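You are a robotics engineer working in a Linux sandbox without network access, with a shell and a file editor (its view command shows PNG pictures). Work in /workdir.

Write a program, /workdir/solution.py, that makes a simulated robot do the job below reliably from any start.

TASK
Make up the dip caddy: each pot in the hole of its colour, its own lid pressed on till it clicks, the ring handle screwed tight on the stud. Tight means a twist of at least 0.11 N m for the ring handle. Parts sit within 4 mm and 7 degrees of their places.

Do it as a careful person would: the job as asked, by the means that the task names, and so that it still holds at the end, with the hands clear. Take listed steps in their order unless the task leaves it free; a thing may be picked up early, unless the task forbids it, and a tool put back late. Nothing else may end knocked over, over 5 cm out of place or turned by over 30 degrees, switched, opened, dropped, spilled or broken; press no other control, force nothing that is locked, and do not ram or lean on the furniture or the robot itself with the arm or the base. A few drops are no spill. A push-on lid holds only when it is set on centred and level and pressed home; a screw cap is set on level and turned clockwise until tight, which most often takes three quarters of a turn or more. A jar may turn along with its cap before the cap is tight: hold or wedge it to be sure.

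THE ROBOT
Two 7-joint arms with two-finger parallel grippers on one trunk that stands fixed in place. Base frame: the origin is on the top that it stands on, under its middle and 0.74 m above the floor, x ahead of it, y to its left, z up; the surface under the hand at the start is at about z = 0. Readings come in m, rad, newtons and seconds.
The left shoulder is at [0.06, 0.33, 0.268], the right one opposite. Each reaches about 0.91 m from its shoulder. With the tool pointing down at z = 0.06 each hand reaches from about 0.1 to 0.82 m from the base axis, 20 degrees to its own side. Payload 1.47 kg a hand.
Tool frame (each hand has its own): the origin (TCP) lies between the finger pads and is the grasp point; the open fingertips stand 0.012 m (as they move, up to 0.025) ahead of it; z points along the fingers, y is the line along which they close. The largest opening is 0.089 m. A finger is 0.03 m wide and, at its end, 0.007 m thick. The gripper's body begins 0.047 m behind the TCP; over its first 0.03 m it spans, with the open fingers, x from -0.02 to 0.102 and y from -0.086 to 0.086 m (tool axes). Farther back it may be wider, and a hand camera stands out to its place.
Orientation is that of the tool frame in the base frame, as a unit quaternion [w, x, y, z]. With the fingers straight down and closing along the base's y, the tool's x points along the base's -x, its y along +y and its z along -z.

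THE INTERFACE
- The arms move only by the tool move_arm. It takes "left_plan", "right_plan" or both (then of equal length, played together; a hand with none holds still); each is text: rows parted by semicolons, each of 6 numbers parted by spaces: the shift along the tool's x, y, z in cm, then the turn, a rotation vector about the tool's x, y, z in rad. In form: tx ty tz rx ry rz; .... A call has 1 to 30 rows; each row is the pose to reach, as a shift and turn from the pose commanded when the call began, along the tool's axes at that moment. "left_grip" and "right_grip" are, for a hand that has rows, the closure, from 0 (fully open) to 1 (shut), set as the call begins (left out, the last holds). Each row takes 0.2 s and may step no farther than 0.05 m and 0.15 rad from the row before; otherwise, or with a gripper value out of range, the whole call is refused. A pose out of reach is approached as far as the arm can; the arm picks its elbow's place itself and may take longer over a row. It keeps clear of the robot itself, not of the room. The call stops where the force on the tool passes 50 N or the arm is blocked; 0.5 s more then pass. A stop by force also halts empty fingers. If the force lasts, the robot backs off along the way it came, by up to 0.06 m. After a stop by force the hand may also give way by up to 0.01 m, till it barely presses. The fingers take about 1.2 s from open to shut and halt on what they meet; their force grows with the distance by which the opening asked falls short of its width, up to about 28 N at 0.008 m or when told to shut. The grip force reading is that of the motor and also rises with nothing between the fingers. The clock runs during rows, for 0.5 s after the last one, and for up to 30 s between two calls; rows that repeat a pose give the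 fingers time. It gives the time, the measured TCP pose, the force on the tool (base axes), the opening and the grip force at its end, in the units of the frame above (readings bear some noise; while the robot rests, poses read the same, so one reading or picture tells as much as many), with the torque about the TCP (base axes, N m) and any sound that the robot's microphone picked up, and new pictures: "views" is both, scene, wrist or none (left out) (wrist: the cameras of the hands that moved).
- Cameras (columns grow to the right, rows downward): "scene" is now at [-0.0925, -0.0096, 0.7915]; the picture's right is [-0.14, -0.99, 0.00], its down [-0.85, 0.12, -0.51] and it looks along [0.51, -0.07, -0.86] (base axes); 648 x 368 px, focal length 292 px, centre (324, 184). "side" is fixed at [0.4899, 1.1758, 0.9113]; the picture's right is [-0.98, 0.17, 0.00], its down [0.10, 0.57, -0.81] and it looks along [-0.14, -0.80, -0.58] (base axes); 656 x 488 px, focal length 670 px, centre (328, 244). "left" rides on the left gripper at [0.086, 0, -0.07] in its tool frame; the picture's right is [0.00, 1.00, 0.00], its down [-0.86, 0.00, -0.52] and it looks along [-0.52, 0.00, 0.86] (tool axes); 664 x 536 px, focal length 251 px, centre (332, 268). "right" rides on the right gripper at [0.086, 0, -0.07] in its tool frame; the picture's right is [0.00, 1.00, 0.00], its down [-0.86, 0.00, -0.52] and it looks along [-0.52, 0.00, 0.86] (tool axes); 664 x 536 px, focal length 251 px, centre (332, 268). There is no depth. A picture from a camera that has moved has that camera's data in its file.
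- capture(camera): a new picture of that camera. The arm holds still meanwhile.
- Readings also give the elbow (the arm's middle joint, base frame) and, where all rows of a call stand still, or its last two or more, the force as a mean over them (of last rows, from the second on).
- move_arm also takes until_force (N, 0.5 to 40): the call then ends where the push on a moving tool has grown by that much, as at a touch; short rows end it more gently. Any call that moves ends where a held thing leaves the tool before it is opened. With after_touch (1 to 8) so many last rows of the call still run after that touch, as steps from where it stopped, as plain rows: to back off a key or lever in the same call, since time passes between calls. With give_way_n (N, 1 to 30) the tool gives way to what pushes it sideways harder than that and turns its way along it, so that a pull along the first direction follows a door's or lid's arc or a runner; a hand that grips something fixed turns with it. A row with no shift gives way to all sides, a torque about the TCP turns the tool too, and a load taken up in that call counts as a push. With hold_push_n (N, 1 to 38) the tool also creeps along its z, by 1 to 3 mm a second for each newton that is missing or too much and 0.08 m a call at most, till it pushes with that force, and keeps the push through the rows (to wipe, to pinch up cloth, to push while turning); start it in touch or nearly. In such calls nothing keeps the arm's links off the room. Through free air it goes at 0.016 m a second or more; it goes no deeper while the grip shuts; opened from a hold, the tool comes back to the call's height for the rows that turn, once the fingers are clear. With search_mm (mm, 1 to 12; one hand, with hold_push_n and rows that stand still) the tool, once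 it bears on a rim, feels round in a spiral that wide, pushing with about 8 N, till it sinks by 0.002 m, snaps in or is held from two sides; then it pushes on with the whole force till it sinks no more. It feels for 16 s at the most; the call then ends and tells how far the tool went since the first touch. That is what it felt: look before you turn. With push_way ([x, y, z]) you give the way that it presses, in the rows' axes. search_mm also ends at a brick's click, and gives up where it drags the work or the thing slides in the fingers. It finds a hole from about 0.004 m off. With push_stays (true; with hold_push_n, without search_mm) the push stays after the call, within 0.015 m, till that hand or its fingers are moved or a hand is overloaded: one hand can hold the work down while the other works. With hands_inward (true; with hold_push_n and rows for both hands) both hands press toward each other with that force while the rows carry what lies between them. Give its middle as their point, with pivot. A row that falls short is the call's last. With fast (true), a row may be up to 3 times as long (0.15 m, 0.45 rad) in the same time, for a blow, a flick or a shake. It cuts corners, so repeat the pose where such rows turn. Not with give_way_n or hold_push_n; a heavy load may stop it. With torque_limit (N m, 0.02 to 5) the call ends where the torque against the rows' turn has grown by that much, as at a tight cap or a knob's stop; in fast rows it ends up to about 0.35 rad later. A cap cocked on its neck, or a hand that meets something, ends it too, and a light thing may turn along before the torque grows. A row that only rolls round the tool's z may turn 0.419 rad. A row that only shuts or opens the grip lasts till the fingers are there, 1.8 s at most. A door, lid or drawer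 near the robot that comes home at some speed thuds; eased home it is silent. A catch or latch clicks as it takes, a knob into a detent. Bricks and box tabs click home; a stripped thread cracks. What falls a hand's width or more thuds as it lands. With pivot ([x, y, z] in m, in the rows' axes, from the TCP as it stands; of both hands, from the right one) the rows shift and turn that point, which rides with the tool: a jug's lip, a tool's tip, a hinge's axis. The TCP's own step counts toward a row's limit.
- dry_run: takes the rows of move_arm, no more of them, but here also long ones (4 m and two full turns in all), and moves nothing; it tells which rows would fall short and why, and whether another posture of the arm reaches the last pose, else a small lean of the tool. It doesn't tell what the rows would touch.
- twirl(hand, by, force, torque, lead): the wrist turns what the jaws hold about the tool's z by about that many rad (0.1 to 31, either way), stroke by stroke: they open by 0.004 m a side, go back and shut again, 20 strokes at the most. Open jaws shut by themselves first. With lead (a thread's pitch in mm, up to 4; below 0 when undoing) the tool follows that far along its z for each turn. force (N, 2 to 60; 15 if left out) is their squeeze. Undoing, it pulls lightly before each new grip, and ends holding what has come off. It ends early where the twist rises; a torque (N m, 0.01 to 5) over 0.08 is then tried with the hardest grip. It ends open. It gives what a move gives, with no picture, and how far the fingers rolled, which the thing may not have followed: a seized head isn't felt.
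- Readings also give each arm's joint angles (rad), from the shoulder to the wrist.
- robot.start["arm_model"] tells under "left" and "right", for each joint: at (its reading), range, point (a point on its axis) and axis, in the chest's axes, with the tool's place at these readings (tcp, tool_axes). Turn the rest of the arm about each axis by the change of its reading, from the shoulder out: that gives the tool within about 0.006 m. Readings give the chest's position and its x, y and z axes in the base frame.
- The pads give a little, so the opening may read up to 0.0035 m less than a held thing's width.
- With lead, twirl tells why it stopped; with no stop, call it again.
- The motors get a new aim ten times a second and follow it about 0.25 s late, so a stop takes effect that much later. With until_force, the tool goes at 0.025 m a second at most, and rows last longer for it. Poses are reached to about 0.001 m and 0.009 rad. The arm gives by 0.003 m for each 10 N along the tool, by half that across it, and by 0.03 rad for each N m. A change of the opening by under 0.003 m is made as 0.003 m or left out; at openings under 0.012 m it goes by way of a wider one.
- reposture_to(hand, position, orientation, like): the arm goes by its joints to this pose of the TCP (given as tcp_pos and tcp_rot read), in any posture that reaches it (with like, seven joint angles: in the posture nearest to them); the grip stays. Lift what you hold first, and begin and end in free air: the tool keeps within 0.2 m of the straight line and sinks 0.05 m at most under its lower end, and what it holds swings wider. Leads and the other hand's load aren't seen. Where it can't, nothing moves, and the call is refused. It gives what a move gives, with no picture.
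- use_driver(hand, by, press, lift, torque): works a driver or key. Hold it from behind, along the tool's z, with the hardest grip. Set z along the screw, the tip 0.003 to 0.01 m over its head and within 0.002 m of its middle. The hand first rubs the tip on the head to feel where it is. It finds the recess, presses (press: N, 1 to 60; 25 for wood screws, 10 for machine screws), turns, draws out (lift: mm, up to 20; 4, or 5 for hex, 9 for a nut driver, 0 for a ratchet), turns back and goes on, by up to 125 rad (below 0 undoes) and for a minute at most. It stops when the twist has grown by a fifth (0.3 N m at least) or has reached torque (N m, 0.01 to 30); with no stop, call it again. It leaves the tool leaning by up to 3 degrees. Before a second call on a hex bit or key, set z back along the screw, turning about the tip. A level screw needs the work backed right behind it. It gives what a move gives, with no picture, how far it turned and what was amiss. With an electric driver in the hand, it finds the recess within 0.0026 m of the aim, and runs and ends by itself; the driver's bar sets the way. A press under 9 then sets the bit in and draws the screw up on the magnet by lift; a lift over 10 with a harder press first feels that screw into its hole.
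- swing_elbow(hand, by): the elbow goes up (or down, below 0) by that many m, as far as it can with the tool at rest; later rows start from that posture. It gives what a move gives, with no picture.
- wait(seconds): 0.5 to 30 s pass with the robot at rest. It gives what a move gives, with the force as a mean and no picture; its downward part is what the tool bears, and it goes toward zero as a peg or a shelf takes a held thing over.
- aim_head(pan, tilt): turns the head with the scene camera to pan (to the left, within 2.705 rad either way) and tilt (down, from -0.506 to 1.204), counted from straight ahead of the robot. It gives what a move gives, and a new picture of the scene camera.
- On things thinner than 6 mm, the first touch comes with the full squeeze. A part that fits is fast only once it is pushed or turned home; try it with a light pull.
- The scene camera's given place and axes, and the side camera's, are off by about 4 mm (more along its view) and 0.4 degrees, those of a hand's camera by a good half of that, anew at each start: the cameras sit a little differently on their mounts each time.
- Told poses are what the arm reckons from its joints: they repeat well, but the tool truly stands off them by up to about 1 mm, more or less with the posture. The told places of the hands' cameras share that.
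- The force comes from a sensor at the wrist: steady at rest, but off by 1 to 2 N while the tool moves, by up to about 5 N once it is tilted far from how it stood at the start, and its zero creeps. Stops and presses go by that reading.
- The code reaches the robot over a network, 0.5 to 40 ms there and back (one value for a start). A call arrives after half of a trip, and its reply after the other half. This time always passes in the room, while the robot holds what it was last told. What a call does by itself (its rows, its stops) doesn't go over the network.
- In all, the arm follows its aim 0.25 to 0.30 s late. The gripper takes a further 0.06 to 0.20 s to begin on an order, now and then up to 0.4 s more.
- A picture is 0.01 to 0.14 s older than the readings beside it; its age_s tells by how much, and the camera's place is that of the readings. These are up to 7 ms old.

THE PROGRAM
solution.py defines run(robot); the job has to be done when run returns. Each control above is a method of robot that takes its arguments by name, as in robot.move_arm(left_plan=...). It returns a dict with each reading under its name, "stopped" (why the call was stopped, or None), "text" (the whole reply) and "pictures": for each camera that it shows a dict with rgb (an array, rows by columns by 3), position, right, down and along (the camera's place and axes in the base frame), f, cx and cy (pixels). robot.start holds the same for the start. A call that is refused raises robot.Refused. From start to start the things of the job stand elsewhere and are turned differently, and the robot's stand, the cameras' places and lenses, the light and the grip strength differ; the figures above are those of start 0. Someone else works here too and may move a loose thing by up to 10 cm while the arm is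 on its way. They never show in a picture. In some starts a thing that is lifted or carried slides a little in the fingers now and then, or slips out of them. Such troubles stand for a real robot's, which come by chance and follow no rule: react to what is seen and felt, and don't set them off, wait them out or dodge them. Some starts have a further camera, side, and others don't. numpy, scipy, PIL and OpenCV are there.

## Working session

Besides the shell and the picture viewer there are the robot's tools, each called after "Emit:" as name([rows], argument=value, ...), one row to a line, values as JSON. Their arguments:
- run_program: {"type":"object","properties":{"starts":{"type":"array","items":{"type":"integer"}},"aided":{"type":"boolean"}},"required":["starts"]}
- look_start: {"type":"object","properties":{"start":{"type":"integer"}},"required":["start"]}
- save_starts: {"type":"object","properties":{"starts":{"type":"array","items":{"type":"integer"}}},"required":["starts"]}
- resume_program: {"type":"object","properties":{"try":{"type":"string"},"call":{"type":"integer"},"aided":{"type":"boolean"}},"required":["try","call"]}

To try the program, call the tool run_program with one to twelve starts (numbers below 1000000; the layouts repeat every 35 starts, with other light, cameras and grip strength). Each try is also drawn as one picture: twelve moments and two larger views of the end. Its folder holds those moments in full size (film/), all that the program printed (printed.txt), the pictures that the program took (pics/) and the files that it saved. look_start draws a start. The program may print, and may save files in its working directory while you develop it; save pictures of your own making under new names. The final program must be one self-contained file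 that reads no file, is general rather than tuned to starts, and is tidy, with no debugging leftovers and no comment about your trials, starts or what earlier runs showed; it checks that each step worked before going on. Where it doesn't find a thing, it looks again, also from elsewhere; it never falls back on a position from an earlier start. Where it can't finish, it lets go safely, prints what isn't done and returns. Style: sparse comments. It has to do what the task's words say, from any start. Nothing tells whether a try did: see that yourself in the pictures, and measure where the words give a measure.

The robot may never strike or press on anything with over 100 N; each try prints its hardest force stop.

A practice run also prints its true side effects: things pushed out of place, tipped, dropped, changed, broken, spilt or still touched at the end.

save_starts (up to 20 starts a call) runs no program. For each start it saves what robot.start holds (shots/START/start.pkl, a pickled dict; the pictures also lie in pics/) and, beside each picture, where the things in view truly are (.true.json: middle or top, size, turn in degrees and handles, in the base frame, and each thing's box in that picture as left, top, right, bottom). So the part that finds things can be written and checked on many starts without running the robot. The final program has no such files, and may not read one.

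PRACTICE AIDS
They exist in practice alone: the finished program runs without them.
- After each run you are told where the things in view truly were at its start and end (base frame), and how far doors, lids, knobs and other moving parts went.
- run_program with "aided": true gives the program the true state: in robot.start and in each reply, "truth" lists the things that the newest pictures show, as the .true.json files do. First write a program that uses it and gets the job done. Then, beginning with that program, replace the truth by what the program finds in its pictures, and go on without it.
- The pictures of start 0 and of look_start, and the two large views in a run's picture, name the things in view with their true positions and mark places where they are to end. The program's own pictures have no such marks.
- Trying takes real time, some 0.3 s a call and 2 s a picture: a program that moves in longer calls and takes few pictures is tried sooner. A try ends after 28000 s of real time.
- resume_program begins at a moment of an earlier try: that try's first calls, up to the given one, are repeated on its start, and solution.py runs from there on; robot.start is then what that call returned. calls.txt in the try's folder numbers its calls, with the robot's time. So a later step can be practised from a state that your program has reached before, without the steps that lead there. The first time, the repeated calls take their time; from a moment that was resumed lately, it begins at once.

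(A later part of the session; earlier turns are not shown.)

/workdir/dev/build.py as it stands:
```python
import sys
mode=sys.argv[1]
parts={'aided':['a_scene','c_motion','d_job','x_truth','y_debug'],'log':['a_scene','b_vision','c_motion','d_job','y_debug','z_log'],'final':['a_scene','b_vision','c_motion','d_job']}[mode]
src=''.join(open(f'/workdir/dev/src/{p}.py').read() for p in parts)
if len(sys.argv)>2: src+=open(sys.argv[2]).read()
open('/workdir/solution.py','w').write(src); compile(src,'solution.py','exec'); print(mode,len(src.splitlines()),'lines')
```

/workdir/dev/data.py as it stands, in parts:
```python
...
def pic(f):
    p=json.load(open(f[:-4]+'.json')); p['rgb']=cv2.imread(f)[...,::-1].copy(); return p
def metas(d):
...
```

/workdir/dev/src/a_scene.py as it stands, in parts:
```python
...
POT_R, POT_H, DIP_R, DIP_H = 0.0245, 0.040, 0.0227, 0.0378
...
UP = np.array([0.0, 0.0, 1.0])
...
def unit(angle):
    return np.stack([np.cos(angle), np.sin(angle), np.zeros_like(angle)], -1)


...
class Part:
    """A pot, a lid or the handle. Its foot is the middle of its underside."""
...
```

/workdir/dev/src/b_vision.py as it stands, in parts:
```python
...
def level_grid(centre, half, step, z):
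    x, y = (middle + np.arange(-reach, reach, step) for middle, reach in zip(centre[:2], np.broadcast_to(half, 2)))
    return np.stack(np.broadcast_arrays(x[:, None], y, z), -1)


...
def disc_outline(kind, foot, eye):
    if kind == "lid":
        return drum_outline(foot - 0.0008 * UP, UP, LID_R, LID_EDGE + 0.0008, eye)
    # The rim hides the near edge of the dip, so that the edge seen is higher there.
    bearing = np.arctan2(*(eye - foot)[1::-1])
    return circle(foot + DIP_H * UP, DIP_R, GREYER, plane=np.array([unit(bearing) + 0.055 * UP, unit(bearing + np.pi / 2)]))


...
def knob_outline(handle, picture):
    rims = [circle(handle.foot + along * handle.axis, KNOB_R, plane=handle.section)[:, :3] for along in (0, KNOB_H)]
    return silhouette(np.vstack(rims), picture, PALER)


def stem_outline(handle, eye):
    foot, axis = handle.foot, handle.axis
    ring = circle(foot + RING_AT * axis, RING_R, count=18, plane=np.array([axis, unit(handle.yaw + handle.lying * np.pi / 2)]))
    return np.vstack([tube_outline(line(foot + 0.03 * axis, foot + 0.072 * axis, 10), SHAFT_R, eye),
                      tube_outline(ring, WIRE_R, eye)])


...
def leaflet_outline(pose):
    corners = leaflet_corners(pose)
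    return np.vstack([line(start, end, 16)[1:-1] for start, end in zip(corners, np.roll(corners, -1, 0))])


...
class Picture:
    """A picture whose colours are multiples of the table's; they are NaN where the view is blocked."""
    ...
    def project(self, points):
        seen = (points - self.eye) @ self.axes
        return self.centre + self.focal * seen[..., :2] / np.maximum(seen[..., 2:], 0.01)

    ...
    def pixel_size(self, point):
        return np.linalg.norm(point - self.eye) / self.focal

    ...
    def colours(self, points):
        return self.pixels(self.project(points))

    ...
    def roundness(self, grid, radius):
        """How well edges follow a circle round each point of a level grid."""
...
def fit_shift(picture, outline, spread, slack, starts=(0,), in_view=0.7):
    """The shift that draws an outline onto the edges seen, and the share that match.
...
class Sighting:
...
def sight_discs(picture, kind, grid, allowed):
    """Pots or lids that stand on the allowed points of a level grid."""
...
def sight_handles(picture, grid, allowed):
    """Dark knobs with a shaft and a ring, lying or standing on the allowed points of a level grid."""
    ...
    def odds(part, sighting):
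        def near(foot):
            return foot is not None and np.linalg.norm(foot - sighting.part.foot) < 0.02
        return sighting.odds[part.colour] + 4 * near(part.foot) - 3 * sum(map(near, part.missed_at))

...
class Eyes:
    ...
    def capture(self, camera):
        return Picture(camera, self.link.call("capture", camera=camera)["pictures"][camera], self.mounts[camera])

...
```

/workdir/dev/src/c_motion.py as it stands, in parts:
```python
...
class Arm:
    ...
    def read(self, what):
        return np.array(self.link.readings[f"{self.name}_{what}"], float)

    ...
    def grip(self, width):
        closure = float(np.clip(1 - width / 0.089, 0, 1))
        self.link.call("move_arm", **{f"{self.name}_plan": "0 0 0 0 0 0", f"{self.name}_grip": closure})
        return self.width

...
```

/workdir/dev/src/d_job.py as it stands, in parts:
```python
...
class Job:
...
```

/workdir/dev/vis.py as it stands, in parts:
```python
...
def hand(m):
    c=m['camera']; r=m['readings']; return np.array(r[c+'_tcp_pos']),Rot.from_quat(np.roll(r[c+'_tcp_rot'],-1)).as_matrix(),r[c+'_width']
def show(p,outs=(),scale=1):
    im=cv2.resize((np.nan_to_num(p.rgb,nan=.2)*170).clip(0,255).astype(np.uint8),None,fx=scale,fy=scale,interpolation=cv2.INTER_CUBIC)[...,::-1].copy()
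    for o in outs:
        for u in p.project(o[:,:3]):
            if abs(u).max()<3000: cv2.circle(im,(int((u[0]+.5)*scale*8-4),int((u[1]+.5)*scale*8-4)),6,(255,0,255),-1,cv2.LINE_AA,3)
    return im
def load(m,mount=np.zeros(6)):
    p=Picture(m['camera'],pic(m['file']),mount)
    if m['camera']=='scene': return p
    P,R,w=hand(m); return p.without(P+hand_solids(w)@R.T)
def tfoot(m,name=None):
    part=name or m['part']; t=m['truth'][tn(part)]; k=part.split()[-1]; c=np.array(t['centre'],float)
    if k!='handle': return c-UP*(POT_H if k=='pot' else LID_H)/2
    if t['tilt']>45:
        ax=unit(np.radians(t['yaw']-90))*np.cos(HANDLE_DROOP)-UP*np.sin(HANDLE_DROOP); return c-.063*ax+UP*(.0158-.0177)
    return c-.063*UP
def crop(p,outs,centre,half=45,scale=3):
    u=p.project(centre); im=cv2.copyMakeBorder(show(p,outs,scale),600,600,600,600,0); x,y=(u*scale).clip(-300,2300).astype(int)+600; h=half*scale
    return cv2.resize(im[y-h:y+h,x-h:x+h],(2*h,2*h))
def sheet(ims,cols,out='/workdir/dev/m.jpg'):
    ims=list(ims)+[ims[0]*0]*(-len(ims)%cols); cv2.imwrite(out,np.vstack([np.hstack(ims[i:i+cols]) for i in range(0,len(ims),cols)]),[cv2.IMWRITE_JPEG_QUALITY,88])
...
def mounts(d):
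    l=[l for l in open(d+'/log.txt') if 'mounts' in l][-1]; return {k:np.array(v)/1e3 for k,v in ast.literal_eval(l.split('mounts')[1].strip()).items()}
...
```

```bash
cd /workdir && grep -v "^      \|caddy \[" runs/020_start21/log.txt | sed -n '10,40p' | cut -c1-150; echo ======; grep -v "^      \|caddy \[" runs/020_start15/log.txt | grep -A16 "took the white lid" | head -34 | cut -c1-150; echo =====;  grep -v "^      \|caddy \[" runs/020_start15/log.txt | grep -A34 -m1 "took the ring" | cut -c1-150;
```

```text
   find the red pot True [0.3631 0.1564 0.006 ] moved [ 0.8 -0.2 -0. ] err [ 0.1 -0.6 -0. ] tilt 0
   find the green pot True [0.4999 0.4411 0.    ] moved [53.8 -3.1 -0. ] err [ 0.9 -0.9  0. ] tilt 0
TROUBLE 150 s: the green pot is not where it was
   find the green pot True [0.4993 0.4412 0.    ] moved [-0.6  0.1  0. ] err [ 0.3 -0.8  0. ] tilt 0
162 took the green pot left r 0.45 twist 61 pitch 0 w 0.0473 dry 28 real 181
   load the green pot moved [0. 0. 0.] err [-0.3 -0.3  8.9] tilt 1
   170 pot down 0.0093 F [ 0.  -0.1  0.7] M [0.05 0.   0.  ]
   172 pot down 0.0089 F [ 0.5 -0.4 -0.3] M [ 0.08  0.08 -0.01]
   175 pot down 0.0090 F [ 0.9 -0.3 -0.6] M [ 0.06  0.02 -0.01]
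   177 pot down 0.0084 F [ 0.2 -0.5  0.3] M [0.06 0.08 0.  ]
   179 pot down 0.0086 F [ 0.6 -0.3  0.6] M [ 0.04  0.07 -0.01]
   182 pot down 0.0082 F [ 0.1 -0.3  0.6] M [ 0.03  0.04 -0.01]
   184 pot down 0.0100 F [ 0.8  0.  -0.5] M [ 0.03  0.1  -0.01]
   load the green pot moved [ 2.7 -0.1  0.4] err [ 2.4 -0.9  7.3] tilt 0
   189 pot down 0.0073 F [ 0.4 -0.4  0.6] M [0.04 0.04 0.  ]
   191 pot down 0.0073 F [ 0.3 -0.5  0.2] M [ 0.08  0.05 -0.01]
   194 pot down 0.0115 F [ 0.2 -0.3 -0.6] M [0.05 0.03 0.  ]
   196 pot down 0.0087 F [ 0.1 -0.4 -0.1] M [0.05 0.   0.  ]
   198 pot down 0.0099 F [ 0.5 -0.2 -0.6] M [0.05 0.04 0.  ]
   200 pot down 0.0096 F [ 0.5 -0.9 -0.5] M [ 0.05  0.08 -0.01]
   203 pot down 0.0074 F [ 0.3 -0.2 -0.5] M [0.04 0.04 0.  ]
TROUBLE 204 s: the green pot does not go into its place
   load the green pot moved [ 0.6 -0.2  0.2] err [ 1.5 -2.1  7.1] tilt 1
   find the green pot True [ 0.2778 -0.0384 -0.    ] moved [-2.4  1.8 -0. ] err [-0.2 -0.4 -0. ] tilt 0
221 took the green pot left r 0.43 twist -1 pitch 0 w 0.0475 dry 33 real 245
   load the green pot moved [-0.4 -0.3  0.5] err [-0.7  0.1 -0.5] tilt 0
   227 pot down -0.0007 F [0.2 0.  0.4] M [0.03 0.04 0.  ]
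   find the green pot True [0.3576 0.0773 0.006 ] moved [ 0.8  0.3 -0. ] err [-0.4  0.3 -0. ] tilt 0
   find the orange pot True [0.3732 0.5632 0.    ] moved [ 0.  -0.4  0. ] err [ 0.2 -0.8  0. ] tilt 0
243 took the orange pot left r 0.39 twist -7 pitch 0 w 0.0473 dry 36 real 265
   load the orange pot moved [-0.5  0.2  0.4] err [-0.8  0.6 -0.5] tilt 0
======
243 took the white lid right r 0.29 twist -3 pitch 0 w 0.0551 dry 39 real 254
   load the white lid moved [0. 0. 0.] err [ 0.4 -0.1 -6.8] tilt 1
   253 lid down -0.0064 F [0.1 0.5 0.3] M [-0.03  0.03 -0.01]
   255 lid down -0.0060 F [ 0.2 -0.1 -0.2] M [0.02 0.06 0.  ]
   258 lid down -0.0021 F [-0.2 -0.1 -0.2] M [ 0.02 -0.01  0.  ]
   find the white lid True [ 0.1727 -0.0555  0.041 ] moved [-2.1 -1.4  0. ] err [-0.3 -1.5 -2. ] tilt 7
TROUBLE 261 s: the white lid is not on its pot
   find the white lid True [ 0.1729 -0.0542  0.041 ] moved [ 0.2  1.3 -0. ] err [-0.1 -0.2 -2. ] tilt 7
272 took the white lid right r 0.30 twist -8 pitch 0 w 0.0558 dry 43 real 286
   load the white lid moved [ 4.   0.1 -0.7] err [ 1.9  2.2 -1.3] tilt 8
   277 lid down 0.0004 F [0.2 0.2 0.4] M [-0.02  0.04  0.01]
   find the white lid True [ 0.1733 -0.0533  0.041 ] moved [-2.3 -1.5  0. ] err [-0.7  0.7 -2. ] tilt 7
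   285 press touch 0.0042 F [-0.4 -0.5  0.7] M [ 0.03 -0.01  0.  ]
TROUBLE 285 s: the white lid lies askew on its pot
   find the red lid True [ 0.4002 -0.5383 -0.    ] moved [ 0.1 -0.1  0. ] err [ 0.2 -0.3 -0. ] tilt 0
299 took the red lid right r 0.40 twist 1 pitch 0 w 0.0551 dry 47 real 314
   load the red lid moved [ 0.2 -0.3 -0.1] err [ 0.6 -0.3  1. ] tilt 0
   308 lid down -0.0000 F [-0.1 -0.2  0.8] M [ 0.04  0.02 -0.01]
   find the red lid True [ 0.2549 -0.054   0.041 ] moved [-0.8 -0.2 -0. ] err [-0.1 -0.  -0. ] tilt 0
   316 press touch 0.0000 F [-0.2 -0.2  0.5] M [0. 0. 0.]
   318 pressed -0.0019 F [-3.4 -2.8 15.9] M [-0.08  0.14  0.01]
   find the green lid True [ 0.1443 -0.2471 -0.    ] moved [-0.4  0.1  0. ] err [ 0.3 -0.1 -0. ] tilt 0
347 took the green lid left r 0.58 twist 112 pitch -24 w 0.0551 dry 106 real 407
   load the green lid moved [-0.2 -0.4 -0.3] err [0.3 0.2 0.2] tilt 0
   353 lid down 0.0000 F [0.2 0.2 0.3] M [-0.02 -0.02  0.04]
--
486 took the white lid right r 0.30 twist -8 pitch 0 w 0.0558 dry 123 real 549
   load the white lid moved [0. 0. 0.] err [-0.2 -1.  -1.7] tilt 6
   491 lid down -0.0015 F [-0.3  0.4  0.1] M [-0.08 -0.04  0.  ]
   find the white lid True [ 0.1761 -0.0506  0.041 ] moved [0.9 1.1 0. ] err [0.1 0.4 0. ] tilt 0
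   499 press touch -0.0003 F [0.2 0.1 0.2] M [-0.04  0.02  0.  ]
   503 pressed -0.0020 F [-4.5 -5.8 28.4] M [-0.34  0.16 -0.01]
   find the ring handle True [ 0.5872 -0.4889  0.0158] moved [-0.3  0.9 -0. ] err [1.  0.5 0. ] tilt 97
519 took the ring handle right r 0.53 twist -64 pitch 0 w 0.0082 dry 127 real 582
=====
519 took the ring handle right r 0.53 twist -64 pitch 0 w 0.0082 dry 127 real 582
   load the ring handle moved [-0.6  0.2 -0.4] err [ 0.4 -0.6  0.2] tilt 97
   find the ring handle True [0.3701 0.1353 0.0158] moved [-0.2  1.4 -0. ] err [-0.2  1.1  0. ] tilt 97
544 took the ring handle right r 0.50 twist 4 pitch 48 w 0.0082 dry 130 real 603
   load the ring handle moved [-0.   0.5  1.7] err [-3.2  1.7 -1.5] tilt 1
   find the ring handle True [ 0.3427  0.0806 -0.    ] moved [ 3.  -1.3 -0. ] err [ 0.7 -0.4 -0. ] tilt 0
TROUBLE 560 s: the ring handle is not where it was
   find the ring handle True [ 0.3428  0.0808 -0.    ] moved [ 0.1  0.2 -0. ] err [ 0.8 -0.2 -0. ] tilt 0
570 took the ring handle right r 0.50 twist -1 pitch 0 w 0.0054 dry 135 real 625
   load the ring handle moved [ 0.6 -0.2  0.1] err [0.4 0.6 0.1] tilt 0
   load the ring handle moved [0. 0. 0.] err [ 0.7  0.1 -0.2] tilt 0
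   581 handle down 0.0047 F [-0.3  0.1  0.4] M [-0.03  0.04  0.  ]
   584 handle down 0.0049 F [-0.6  0.2  0.2] M [-0.02 -0.02  0.  ]
   586 handle down 0.0045 F [-0.1  0.3  0.4] M [-0.07  0.   -0.01]
   589 handle down 0.0049 F [-0.3  0.4  0.1] M [-0.07  0.06 -0.01]
   591 handle down 0.0044 F [0.4 0.2 0.2] M [0.04 0.05 0.  ]
   594 handle down 0.0044 F [-0.2  0.4  0.1] M [-0.08  0.03  0.  ]
   596 handle down 0.0046 F [-0.1  0.3  0.2] M [-0.03  0.    0.  ]
   load the ring handle moved [0. 0. 0.] err [-1.7  0.7 -4.3] tilt 4
   608 handle down 0.0045 F [-0.2  0.3  0.3] M [-0.04  0.01 -0.01]
   611 handle down 0.0048 F [-0.3  0.2  0.4] M [-0.03 -0.02  0.  ]
   613 handle down 0.0044 F [0.  0.3 0.1] M [-0.04  0.    0.  ]
   616 handle down 0.0045 F [-0.4  0.4  0. ] M [-0.08 -0.01 -0.01]
   619 handle down 0.0043 F [0.1 0.3 0.4] M [-0.02  0.01  0.  ]
   621 handle down 0.0043 F [-0.4  0.5  0.4] M [-0.06 -0.02 -0.01]
   624 handle down 0.0046 F [-0.6  0.5  0.3] M [-0.09  0.03 -0.02]
TROUBLE 626 s: the ring handle does not go into its place
   load the ring handle moved [ 4.6 -0.1 -0.2] err [ 1.7  1.8 -4.1] tilt 4
   find the ring handle True [ 0.2818  0.0615 -0.    ] moved [ 1.2  1.  -0. ] err [ 0.8 -0.5 -0. ] tilt 0
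TROUBLE 652 s: the ring handle is not where it was
   find the ring handle True [0.2817 0.0625 0.    ] moved [-0.1  0.9  0. ] err [0.7 0.5 0. ] tilt 0
675 took the ring handle right r 0.45 twist 5 pitch 0 w 0.0054 dry 146 real 720
   load the ring handle moved [-0.3 -0.2  0.1] err [0.1 0.6 0. ] tilt 0
   load the ring handle moved [0. 0. 0.] err [ 0.3 -0.1 -0.2] tilt 0
   687 handle down 0.0000 F [-0.2  0.6  0.2] M [-0.09  0.   -0.01]
```

```bash
cd /workdir && cat > /tmp/t.py <<'EOF'
exec(open('/workdir/dev/vis.py').read())
d='/workdir/runs/020_start18'; M=metas(d); mo=mounts(d); f=np.array([.174,.391,0.]); ims=[]
for m in M:
    if m['tag'] not in('survey','calibrate') and 'white pot' not in m['part']: continue
    if m['readings']['clock']>345: break
    p=load(m,mo[m['camera']]); u=p.project(f+DIP_H*UP)
    if not(0<u[0]<p.rgb.shape[1] and 0<u[1]<p.rgb.shape[0]) or 'garlic dip pot' not in m['seen']: continue
    g=level_grid(f,.06,.0025 if p.eye[2]>.3 else .0015,0); r=p.roundness(g+DIP_H*UP,DIP_R); n=len(g)//2
    S=[s for s in sight_discs(p,'pot',g,1) if np.linalg.norm(s.part.foot-f)<.015]
    print(m['camera'],m['tag'],m['readings']['clock'],'round',r[n-2:n+3,n-2:n+3].max().round(2),[round(s.odds['white'],1) for s in S],fit_shift(p,disc_outline('pot',f,p.eye),(.005,.005,1e-6),.0022)[1].round(2),p.colours(f[None]+DIP_H*UP).round(2))
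    ims.append(cv2.resize(crop(p,[],f+DIP_H*UP,int(.06/p.pixel_size(f)),4),(240,240),interpolation=cv2.INTER_CUBIC))
sheet(ims,5)
EOF
python3 /tmp/t.py
```

```text
left survey 19.4 round 0.5 [np.float64(-14.8)] 0.0 [[1.   1.   1.07]]
left survey 21.6 round 0.72 [np.float64(-12.2)] 0.0 [[1.   1.01 1.07]]
left survey 23.9 round 0.74 [np.float64(-6.4)] 0.15 [[1.05 1.07 1.07]]
left survey 26.1 round 0.66 [np.float64(-1.8)] 0.29 [[1.01 1.03 0.97]]
right survey 38.6 round 0.0 [] 0.0 [[nan nan nan]]
scene survey 44.1 round -0.03 [] 0.01 [[1.1  1.13 1.19]]
left calibrate 77.3 round 0.54 [np.float64(-13.6)] 0.05 [[1.   1.   1.08]]
left calibrate 81.0 round 0.53 [np.float64(-1.7)] 0.36 [[1.07 1.11 1.07]]
left survey 102.2 round 0.72 [np.float64(-13.4)] 0.0 [[1.   1.03 1.1 ]]
left survey 104.7 round 0.6 [np.float64(-9.3)] 0.0 [[1. 1. 1.]]
left survey 107.1 round 0.72 [np.float64(-4.8)] 0.13 [[1.01 1.04 1.02]]
left survey 109.9 round 0.6 [np.float64(-5.4)] 0.28 [[0.99 1.   1.  ]]
right survey 121.0 round 0.0 [] 0.0 [[nan nan nan]]
scene survey 130.9 round 0.07 [] 0.0 [[1.18 1.23 1.31]]
left survey 144.9 round 0.22 [] 0.0 [[1.   0.99 1.  ]]
left survey 147.9 round 0.7 [np.float64(-10.8)] 0.0 [[1.   1.   1.04]]
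left survey 150.2 round 0.8 [np.float64(-4.9)] 0.22 [[1.06 1.08 1.09]]
left survey 152.4 round 0.51 [np.float64(-9.2)] 0.07 [[1.   1.   1.01]]
right survey 166.7 round 0.0 [] 0.0 [[nan nan nan]]
scene survey 173.9 round 0.11 [] 0.0 [[1.16 1.21 1.3 ]]
left survey 300.9 round 0.0 [] 0.0 [[nan nan nan]]
left survey 303.2 round 0.73 [np.float64(-12.9)] 0.0 [[1.   1.01 1.08]]
left survey 305.4 round 0.5 [np.float64(-10.7)] 0.0 [[0.99 0.99 1.  ]]
left survey 307.8 round 0.0 [] 0.0 [[nan nan nan]]
right survey 320.8 round 0.0 [] 0.0 [[nan nan nan]]
scene survey 326.5 round 0.62 [np.float64(6.3)] 0.72 [[1.16 1.17 1.06]]
left grab 339.1 round 0.72 [np.float64(-9.4)] 0.2 [[1.05 1.08 1.15]]
left survey 343.4 round 0.74 [np.float64(-9.4)] 0.03 [[1.04 1.06 1.08]]
```

View /workdir/dev/m.jpg

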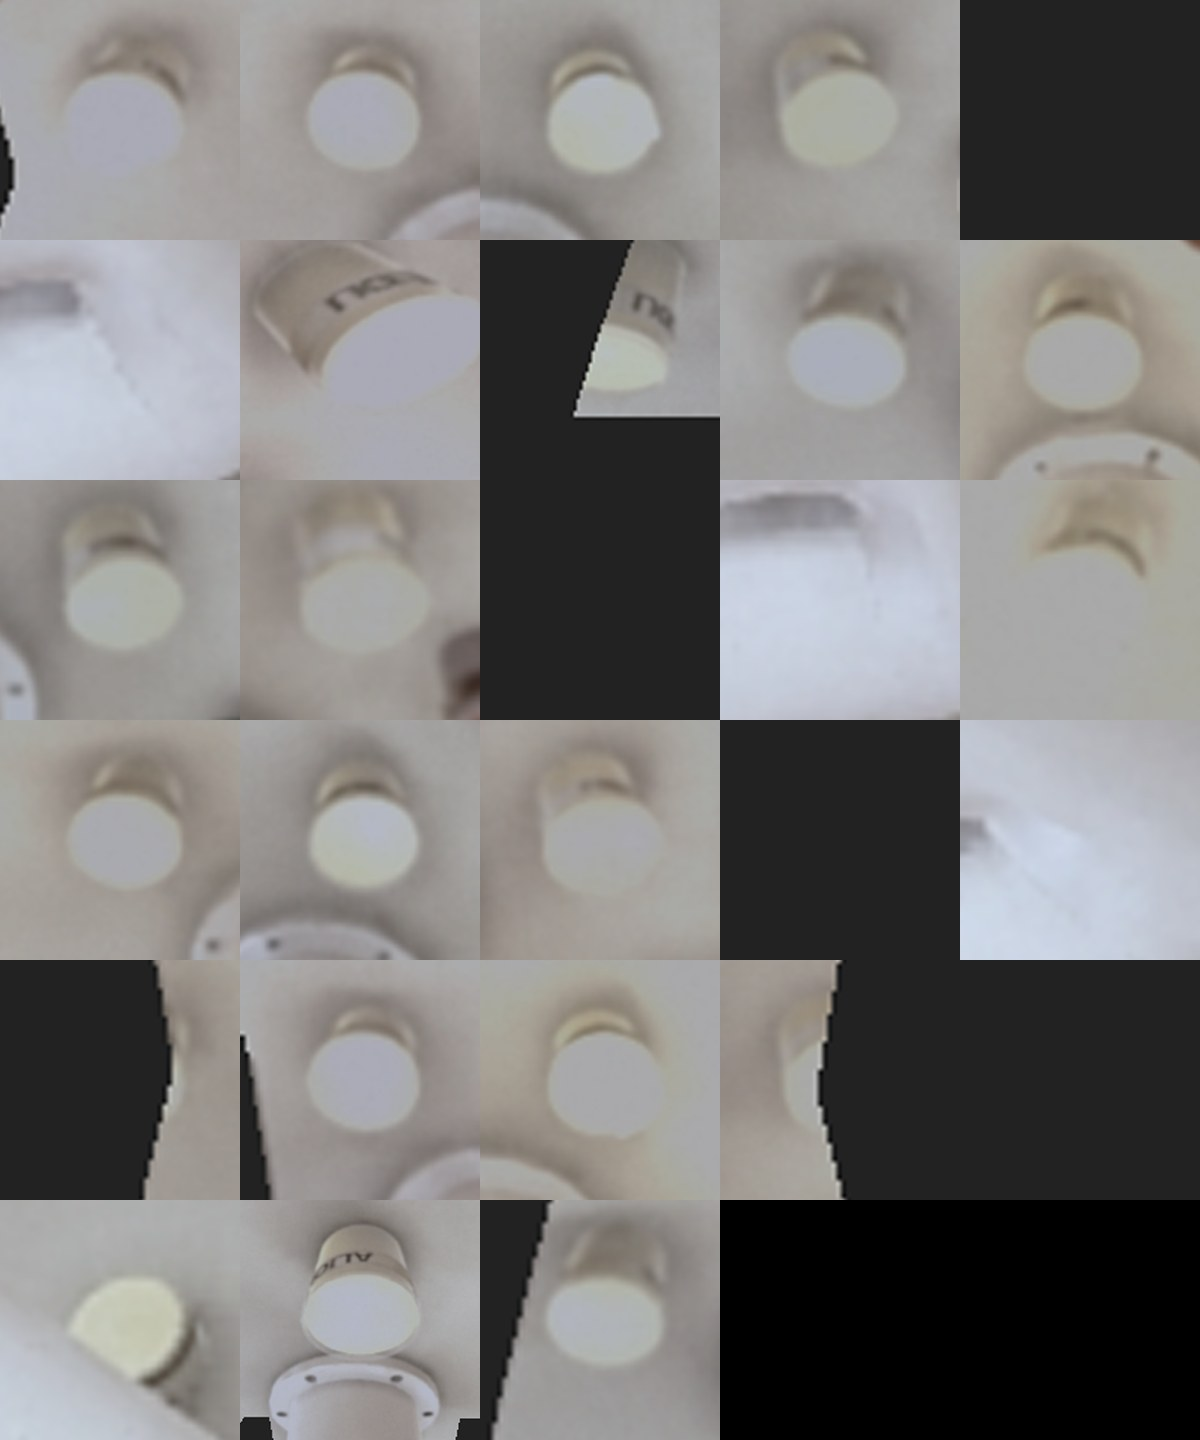

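```bash
cd /workdir && cat > /tmp/t.py <<'EOF'
exec(open('/workdir/dev/vis.py').read())
import collections
L=[]
for d in sorted(glob.glob('/workdir/runs/01[2-5]_*')+glob.glob('/workdir/runs/020_*')):
    T=collections.defaultdict(list)
    for m in metas(d)[::2]:
        raw=pic(m['file']); p=Picture(m['camera'],raw,np.zeros(6)); T[m['camera']].append((raw['rgb'][100,100]+1e-3)/(p.rgb[100,100]+1e-9))
    for c,v in T.items():
        v=np.array(v); L.append((np.median(v.max(1)).round(),np.median(v,0).round().tolist(),v.max(1).min().round(),v.max().round(),d[-11:],c))
L.sort()
for l in L[:4]+L[-8:]: print(*l)
print(np.percentile([l[0] for l in L],[5,25,50,75,95]))
d='/workdir/runs/020_start21'; M=metas(d); mo=mounts(d); ims=[]
for m in M:
    if m['tag']=='grab' and 'handle' in m['part']:
        p=load(m,mo[m['camera']]); f=tfoot(m); t=m['truth']['ring handle']; h=Part('handle',foot=f,yaw=np.radians(t['yaw']-90),lying=True)
        g=level_grid(p.eye,.32,.0015,0); S=list(sight_handles(p,g,1)); print(m['file'][-14:],[(round(s.odds['ring'],1),s.part.lying,((s.part.foot-f)*1e3).round()) for s in S if np.linalg.norm(s.part.foot-f)<.05])
        ims.append(show(p,[knob_outline(h,p),stem_outline(h,p.eye),leaflet_outline(np.array([.553,.163,-.008]))]))
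sheet(ims,2)
EOF
python3 /tmp/t.py
```

```text
153.0 [153.0, 142.0, 122.0] 141.0 168.0 014_start54 right
159.0 [159.0, 143.0, 121.0] 153.0 180.0 020_start11 left
160.0 [160.0, 159.0, 149.0] 159.0 160.0 013_start12 scene
161.0 [158.0, 161.0, 154.0] 161.0 161.0 013_start32 scene
208.0 [208.0, 189.0, 166.0] 189.0 225.0 020_start10 left
210.0 [210.0, 199.0, 173.0] 181.0 226.0 020_start14 left
211.0 [211.0, 207.0, 189.0] 198.0 220.0 014_start33 left
211.0 [211.0, 208.0, 191.0] 187.0 232.0 /012_start9 left
214.0 [214.0, 210.0, 200.0] 213.0 214.0 014_start30 scene
215.0 [214.0, 215.0, 195.0] 207.0 230.0 014_start48 right
224.0 [224.0, 217.0, 194.0] 224.0 224.0 014_start48 scene
253.0 [253.0, 246.0, 229.0] 230.0 256.0 020_start18 left
[161.15 176.25 186.5  197.75 210.95]
/406_right.png [(np.float64(-6.8), True, array([-3., 11.,  0.])), (np.float64(-8.4), False, array([  1.,   1., -16.])), (np.float64(-11.1), True, array([20., -6.,  0.])), (np.float64(-14.8), False, array([ 19.,  -8., -16.]))]
/445_right.png [(np.float64(-7.8), True, array([-3., 10.,  0.])), (np.float64(-15.1), False, array([ -2.,  10., -16.]))]
/482_right.png [(np.float64(-6.0), True, array([-2., 10.,  0.])), (np.float64(-8.2), False, array([  0.,   0., -16.])), (np.float64(-10.3), True, array([21., -7.,  0.])), (np.float64(-15.0), False, array([ 20., -10., -16.]))]
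/583_right.png [(np.float64(-6.5), True, array([-3., 11.,  0.])), (np.float64(-8.3), False, array([  0.,   0., -16.]))]
```

View /workdir/dev/m.jpg

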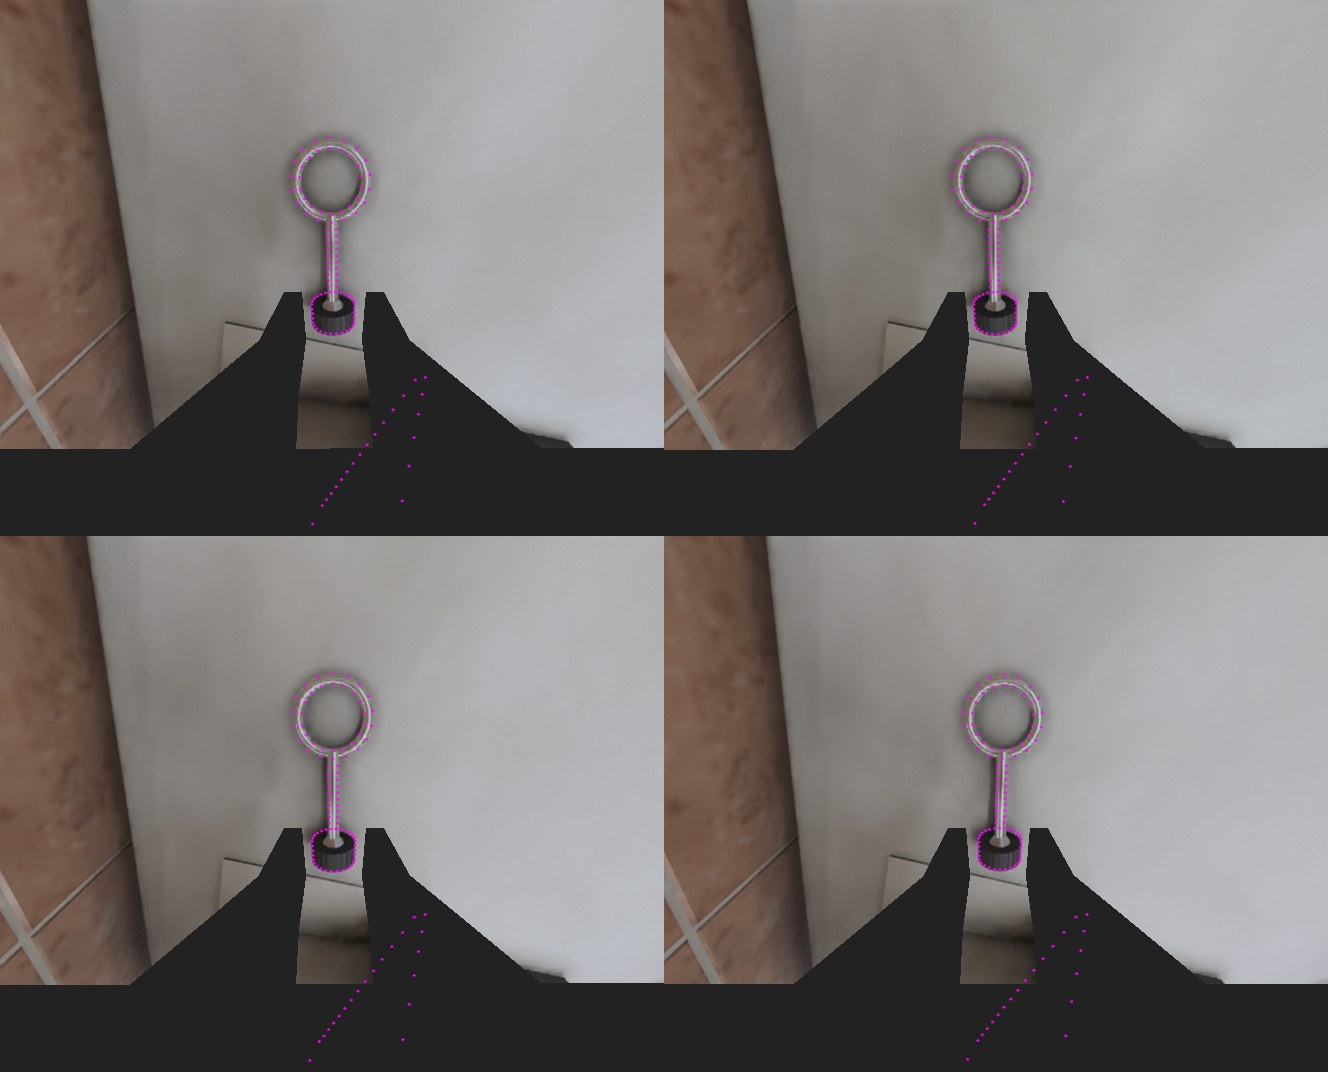

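```bash
cd /workdir && grep -v "^      \|caddy \[" runs/020_start16/log.txt | grep -B2 -A3 "did not shut\|BLOCKED" | cut -c1-150; python3 - <<'EOF'
exec(open('/workdir/dev/vis.py').read())
for m in metas('/workdir/runs/020_start16'):
    if m['part']=='the yellow pot' and m['tag']=='grab':
        P,R,w=hand(m); h=np.arctan2(R[0,1],-R[1,1]); print(m['camera'],m['readings']['clock'],P,np.degrees([h,np.arctan2(R[:,2]@unit(h),-R[2,2])]).round(),w,m['truth']['mustard dip pot']['centre'],m['truth']['mustard dip pot']['tilt'])
EOF
grep -h "took the .* pot" runs/01[2-5]_*/log.txt runs/020*/log.txt | awk '{print $12, $14}' | sort -k1,1n -k2,2n | awk '{if(!($1 in a)){a[$1]=$2}; b[$1]=$2; n[$1]++} END{for(k in a) print k,a[k],b[k],n[k]}'; grep -h "took the .* lid" runs/01[2-5]_*/log.txt runs/020*/log.txt | awk '{print $12, $14}' | sort -k1,1n -k2,2n | awk '{if(!($1 in a)){a[$1]=$2}; b[$1]=$2; n[$1]++} END{for(k in a) print k,a[k],b[k],n[k]}'; tail -5 runs/020_start16/dry.txt | cut -c1-250
```

```text
   find the brown pot True [ 0.223 -0.127  0.006] moved [ 0.5 -0.3  0. ] err [-0.  0.  0.] tilt 0
   find the yellow pot True [0.0077 0.223  0.    ] moved [-1.3  0.3  0. ] err [-0.3 -0.   0. ] tilt 0
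TROUBLE 271 s: the fingers did not shut on the yellow pot
   find the yellow pot True [ 0.0082  0.2224 -0.    ] moved [ 0.5 -0.6 -0. ] err [ 0.2 -0.6 -0. ] tilt 0
TROUBLE 282 s: the fingers did not shut on the yellow pot
   find the yellow pot True [ 0.0084  0.222  -0.    ] moved [ 0.1 -0.4  0. ] err [ 0.4 -1.  -0. ] tilt 0
TROUBLE 292 s: the fingers did not shut on the yellow pot
   find the yellow pot True [ 0.0088  0.2224 -0.    ] moved [ 0.5  0.5 -0. ] err [ 0.8 -0.6 -0. ] tilt 0
TROUBLE 303 s: the fingers did not shut on the yellow pot
   find the yellow pot True [0.008  0.2232 0.    ] moved [-0.9  0.8  0. ] err [-0.   0.2  0. ] tilt 0
325 took the yellow pot left r 0.12 twist -155 pitch 36 w 0.0476 dry 90 real 370
   load the yellow pot moved [ 0.1 -0.2 -0.2] err [ 0.2 -0.9  0.3] tilt 0
--
614 took the ring handle left r 0.34 twist -45 pitch 48 w 0.0081 dry 130 real 638
   load the ring handle moved [-0.2  0.1  1.5] err [-3.2  1.7 -1.4] tilt 1
   BLOCKED 626 the left hand did not get there: it fell short goal r 0.30 b -37 z 0.17 tw 17 p -49
TROUBLE 626 s: the left hand did not get there: it fell short
   find the ring handle True [ 0.2834  0.1554 -0.    ] moved [ 3.1 -0.6  1.7] err [ 0.4  0.4 -0. ] tilt 0
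650 took the ring handle right r 0.53 twist 4 pitch 0 w 0.0055 dry 160 real 667
left 268.0 [0.0085 0.2236 0.1088] [120.  24.] 0.0603 [0.008, 0.223, 0.02] 0
left 279.6 [0.0089 0.2233 0.1088] [-165.  -24.] 0.0632 [0.008, 0.223, 0.02] 0
left 288.9 [0.0093 0.2225 0.1085] [-165.  -24.] 0.0632 [0.008, 0.223, 0.02] 0
left 299.7 [0.0077 0.2232 0.1095] [-60. -24.] 0.0632 [0.008, 0.223, 0.02] 0
left 316.9 [0.0095 0.219  0.1092] [90. 36.] 0.0632 [0.008, 0.223, 0.02] 0
0 0.0464 0.048 101
-12 0.0467 0.0475 12
-24 0.0471 0.0477 6
24 0.0473 0.0473 1
36 0.0476 0.0476 1
0 0.0543 0.0558 87
-12 0.0544 0.0557 17
-24 0.0547 0.0557 17
24 0.0552 0.0552 1
626 left r 0.45 b -67 z 0.15 tw 48 p 0 ow 5, 6, 7, 8 (row 5: joint 1 at its end (1 is at the shoulder); short by 0.061 m and 0.489 rad; another posture of the arm reaches the last pose)
626 left r 0.45 b -67 z 0.15 tw 48 p 0 ow 6, 7, 8 (row 6: joint 1 at its end (1 is at the shoulder); short by 0.045 m and 0.279 rad; another posture of the arm reaches the last pose)
626 left r 0.45 b -67 z 0.15 tw 48 p 0 ow 6, 7, 8 (row 6: joint 1 at its end (1 is at the shoulder); short by 0.044 m and 0.279 rad; another posture of the arm reaches the last pose)
626 left r 0.45 b -67 z 0.15 tw 48 p 0 ow 9, 10 (row 9: joint 1 at its end (1 is at the shoulder); short by 0.112 m and 0.0 rad; another posture of the arm reaches the last pose)
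626 left r 0.45 b -67 z 0.15 tw 48 p 0 ow 7, 8, 9, 10 (row 7: joint 1 at its end (1 is at the shoulder); short by 0.057 m and 0.454 rad; another posture of the arm reaches the last pose)
```

```bash
cd /workdir && grep "took the .* pot" runs/020_start16/log.txt | cut -c1-90; awk '$2>266 && $2<283' runs/020_start16/calls.txt; cat > /tmp/e.py <<'EOF'


def run(robot):
    job = Job(robot); arm = job.arms[0]; L = job.link
    print(robot.start["text"][:900])
    r = L.robot.capture(camera="left"); print([(t["centre"], t["tilt"]) for t in r["truth"] if "mustard" in t["name"]])
    for w in (0.0445, 0.042):
        print(arm.grip(w), arm.read("gripper_force"), arm.read("force"), arm.position)
        r = L.robot.capture(camera="left"); print([(t["centre"], t["tilt"]) for t in r["truth"] if "mustard" in t["name"]])
EOF
python3 dev/build.py log /tmp/e.py
```

```text
121 took the white pot right r 0.43 twist 15 pitch 0 w 0.0473 dry 29 real 155
152 took the red pot left r 0.30 twist -1 pitch 0 w 0.0473 dry 33 real 183
174 took the green pot left r 0.14 twist -2 pitch -12 w 0.0473 dry 36 real 205
196 took the orange pot left r 0.31 twist 6 pitch 0 w 0.0467 dry 39 real 226
220 took the brown pot left r 0.39 twist 7 pitch 0 w 0.0476 dry 42 real 247
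325 took the yellow pot left r 0.12 twist -155 pitch 36 w 0.0476 dry 90 real 370
170 268.0 s move_arm
171 268.0 s capture
172 269.6 s move_arm
173 270.9 s move_arm
174 271.7 s dry_run
175 272.3 s dry_run
176 272.7 s dry_run
177 274.1 s move_arm
178 279.6 s move_arm
179 279.6 s capture
180 281.2 s move_arm
181 282.4 s move_arm
182 282.7 s dry_run
log 1683 lines
```

Emit:
resume_program(try="020_start16", call=172, aided=true)

```text
start 16: the program ran to its end; ended at 272 s after 5 calls; force stops 0; side effects: none; picture: runs/021_start16/film.png
truly, at the start (base frame, m): black dip caddy middle [0.238, -0.084, 0.019], turned -19.0 degrees; garlic dip pot middle [0.063, 0.094, 0.02], turned 78.0 degrees; hot dip pot middle [0.364, 0.337, 0.02], turned -72.0 degrees; herb dip pot middle [0.188, 0.262, 0.02], turned -133.0 degrees; almond dip pot middle [0.308, 0.148, 0.02], turned -41.0 degrees; gravy dip pot middle [0.452, 0.284, 0.02], turned -135.0 degrees; mustard dip pot middle [0.008, 0.223, 0.02], turned -67.0 degrees; red dip lid middle [0.337, -0.361, 0.005], turned 87.0 degrees; green dip lid middle [0.233, -0.285, 0.005], turned -138.0 degrees; orange dip lid middle [0.538, -0.468, 0.005], turned -129.0 degrees; brown dip lid middle [-0.015, -0.236, 0.005], turned -109.0 degrees; yellow dip lid middle [0.373, -0.476, 0.005], turned 141.0 degrees; ring handle middle [0.491, -0.326, 0.01], turned 62.0 degrees; leaflet middle [0.543, -0.037, 0.133], turned -92.0 degrees
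truly, at the end (base frame, m): black dip caddy middle [0.238, -0.084, 0.019], turned -19.0 degrees; garlic dip pot middle [0.176, -0.015, 0.026], turned 58.0 degrees; hot dip pot middle [0.253, -0.041, 0.026], turned -133.0 degrees; herb dip pot middle [0.328, -0.068, 0.026], turned -152.0 degrees; almond dip pot middle [0.149, -0.099, 0.026], turned -81.0 degrees; gravy dip pot middle [0.223, -0.127, 0.026], turned 165.0 degrees; mustard dip pot middle [0.008, 0.223, 0.02], turned -67.0 degrees; white dip lid middle [0.223, -0.4, 0.005], turned 3.0 degrees; red dip lid middle [0.337, -0.361, 0.005], turned 87.0 degrees; green dip lid middle [0.233, -0.285, 0.005], turned -138.0 degrees; orange dip lid middle [0.538, -0.468, 0.005], turned -129.0 degrees; brown dip lid middle [-0.015, -0.236, 0.005], turned -109.0 degrees; yellow dip lid middle [0.373, -0.476, 0.005], turned 141.0 degrees; ring handle middle [0.491, -0.326, 0.01], turned 62.0 degrees
clock: 269.6
left_tcp_pos: [0.0075, 0.2248, 0.1067]
left_tcp_rot: [-0.181, 0.487, 0.848, 0.103]
left_force: [0.5, 0.6, 0.5]
left_moment: [-0.11, 0.04, 0.07]
left_width: 0.0603
left_gripper_force: 0.0
left_joint angles: [2.372, -1.36, -0.99, 3.065, -0.579, 1.536, -1.918]
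left_elbow: [0.2919, 0.4939, 0.3581]
left hand out of reach, approached as far as the arm can: row 3 (row 3: the arm would meet the robot's body; short by 0.007 m and 0.0 rad)
right_tcp_pos: [0.1493, -0.8426, 0.271]
right_tcp_rot: [0.004, 0.766, -0.643, 0.0]
right_force: [0.3, 0.1, 0.3]
right_moment: [0.0, 0.04, 0.0]
right_width: 0.0603
right_gripper_force: 0.0
right_joint angles: [-1.475, 0.141, 0.084, 1.747, -0.017, 1.248, 0.009]
right_elbow: [0.0728, -0.4221, 0.5512]
left joints allow a turn about the tool's z of: [0.175, -0.175]
chest position: [-0.0002, 0.0001, 0.2681]
chest axes: [[1.0, 0.0, 0.0], [0.0, 1.0, 0.0], [
[([0.008, 0.223, 0.02], 0)]
0.0444 0.0 [0.3 0.5 0.4] [0.0075 0.2248 0.1067]
[([0.008, 0.223, 0.02], 0)]
0.0412 0.1 [0.5 0.5 0.2] [0.0075 0.2248 0.1067]
[([0.008, 0.223, 0.02], 0)]
```

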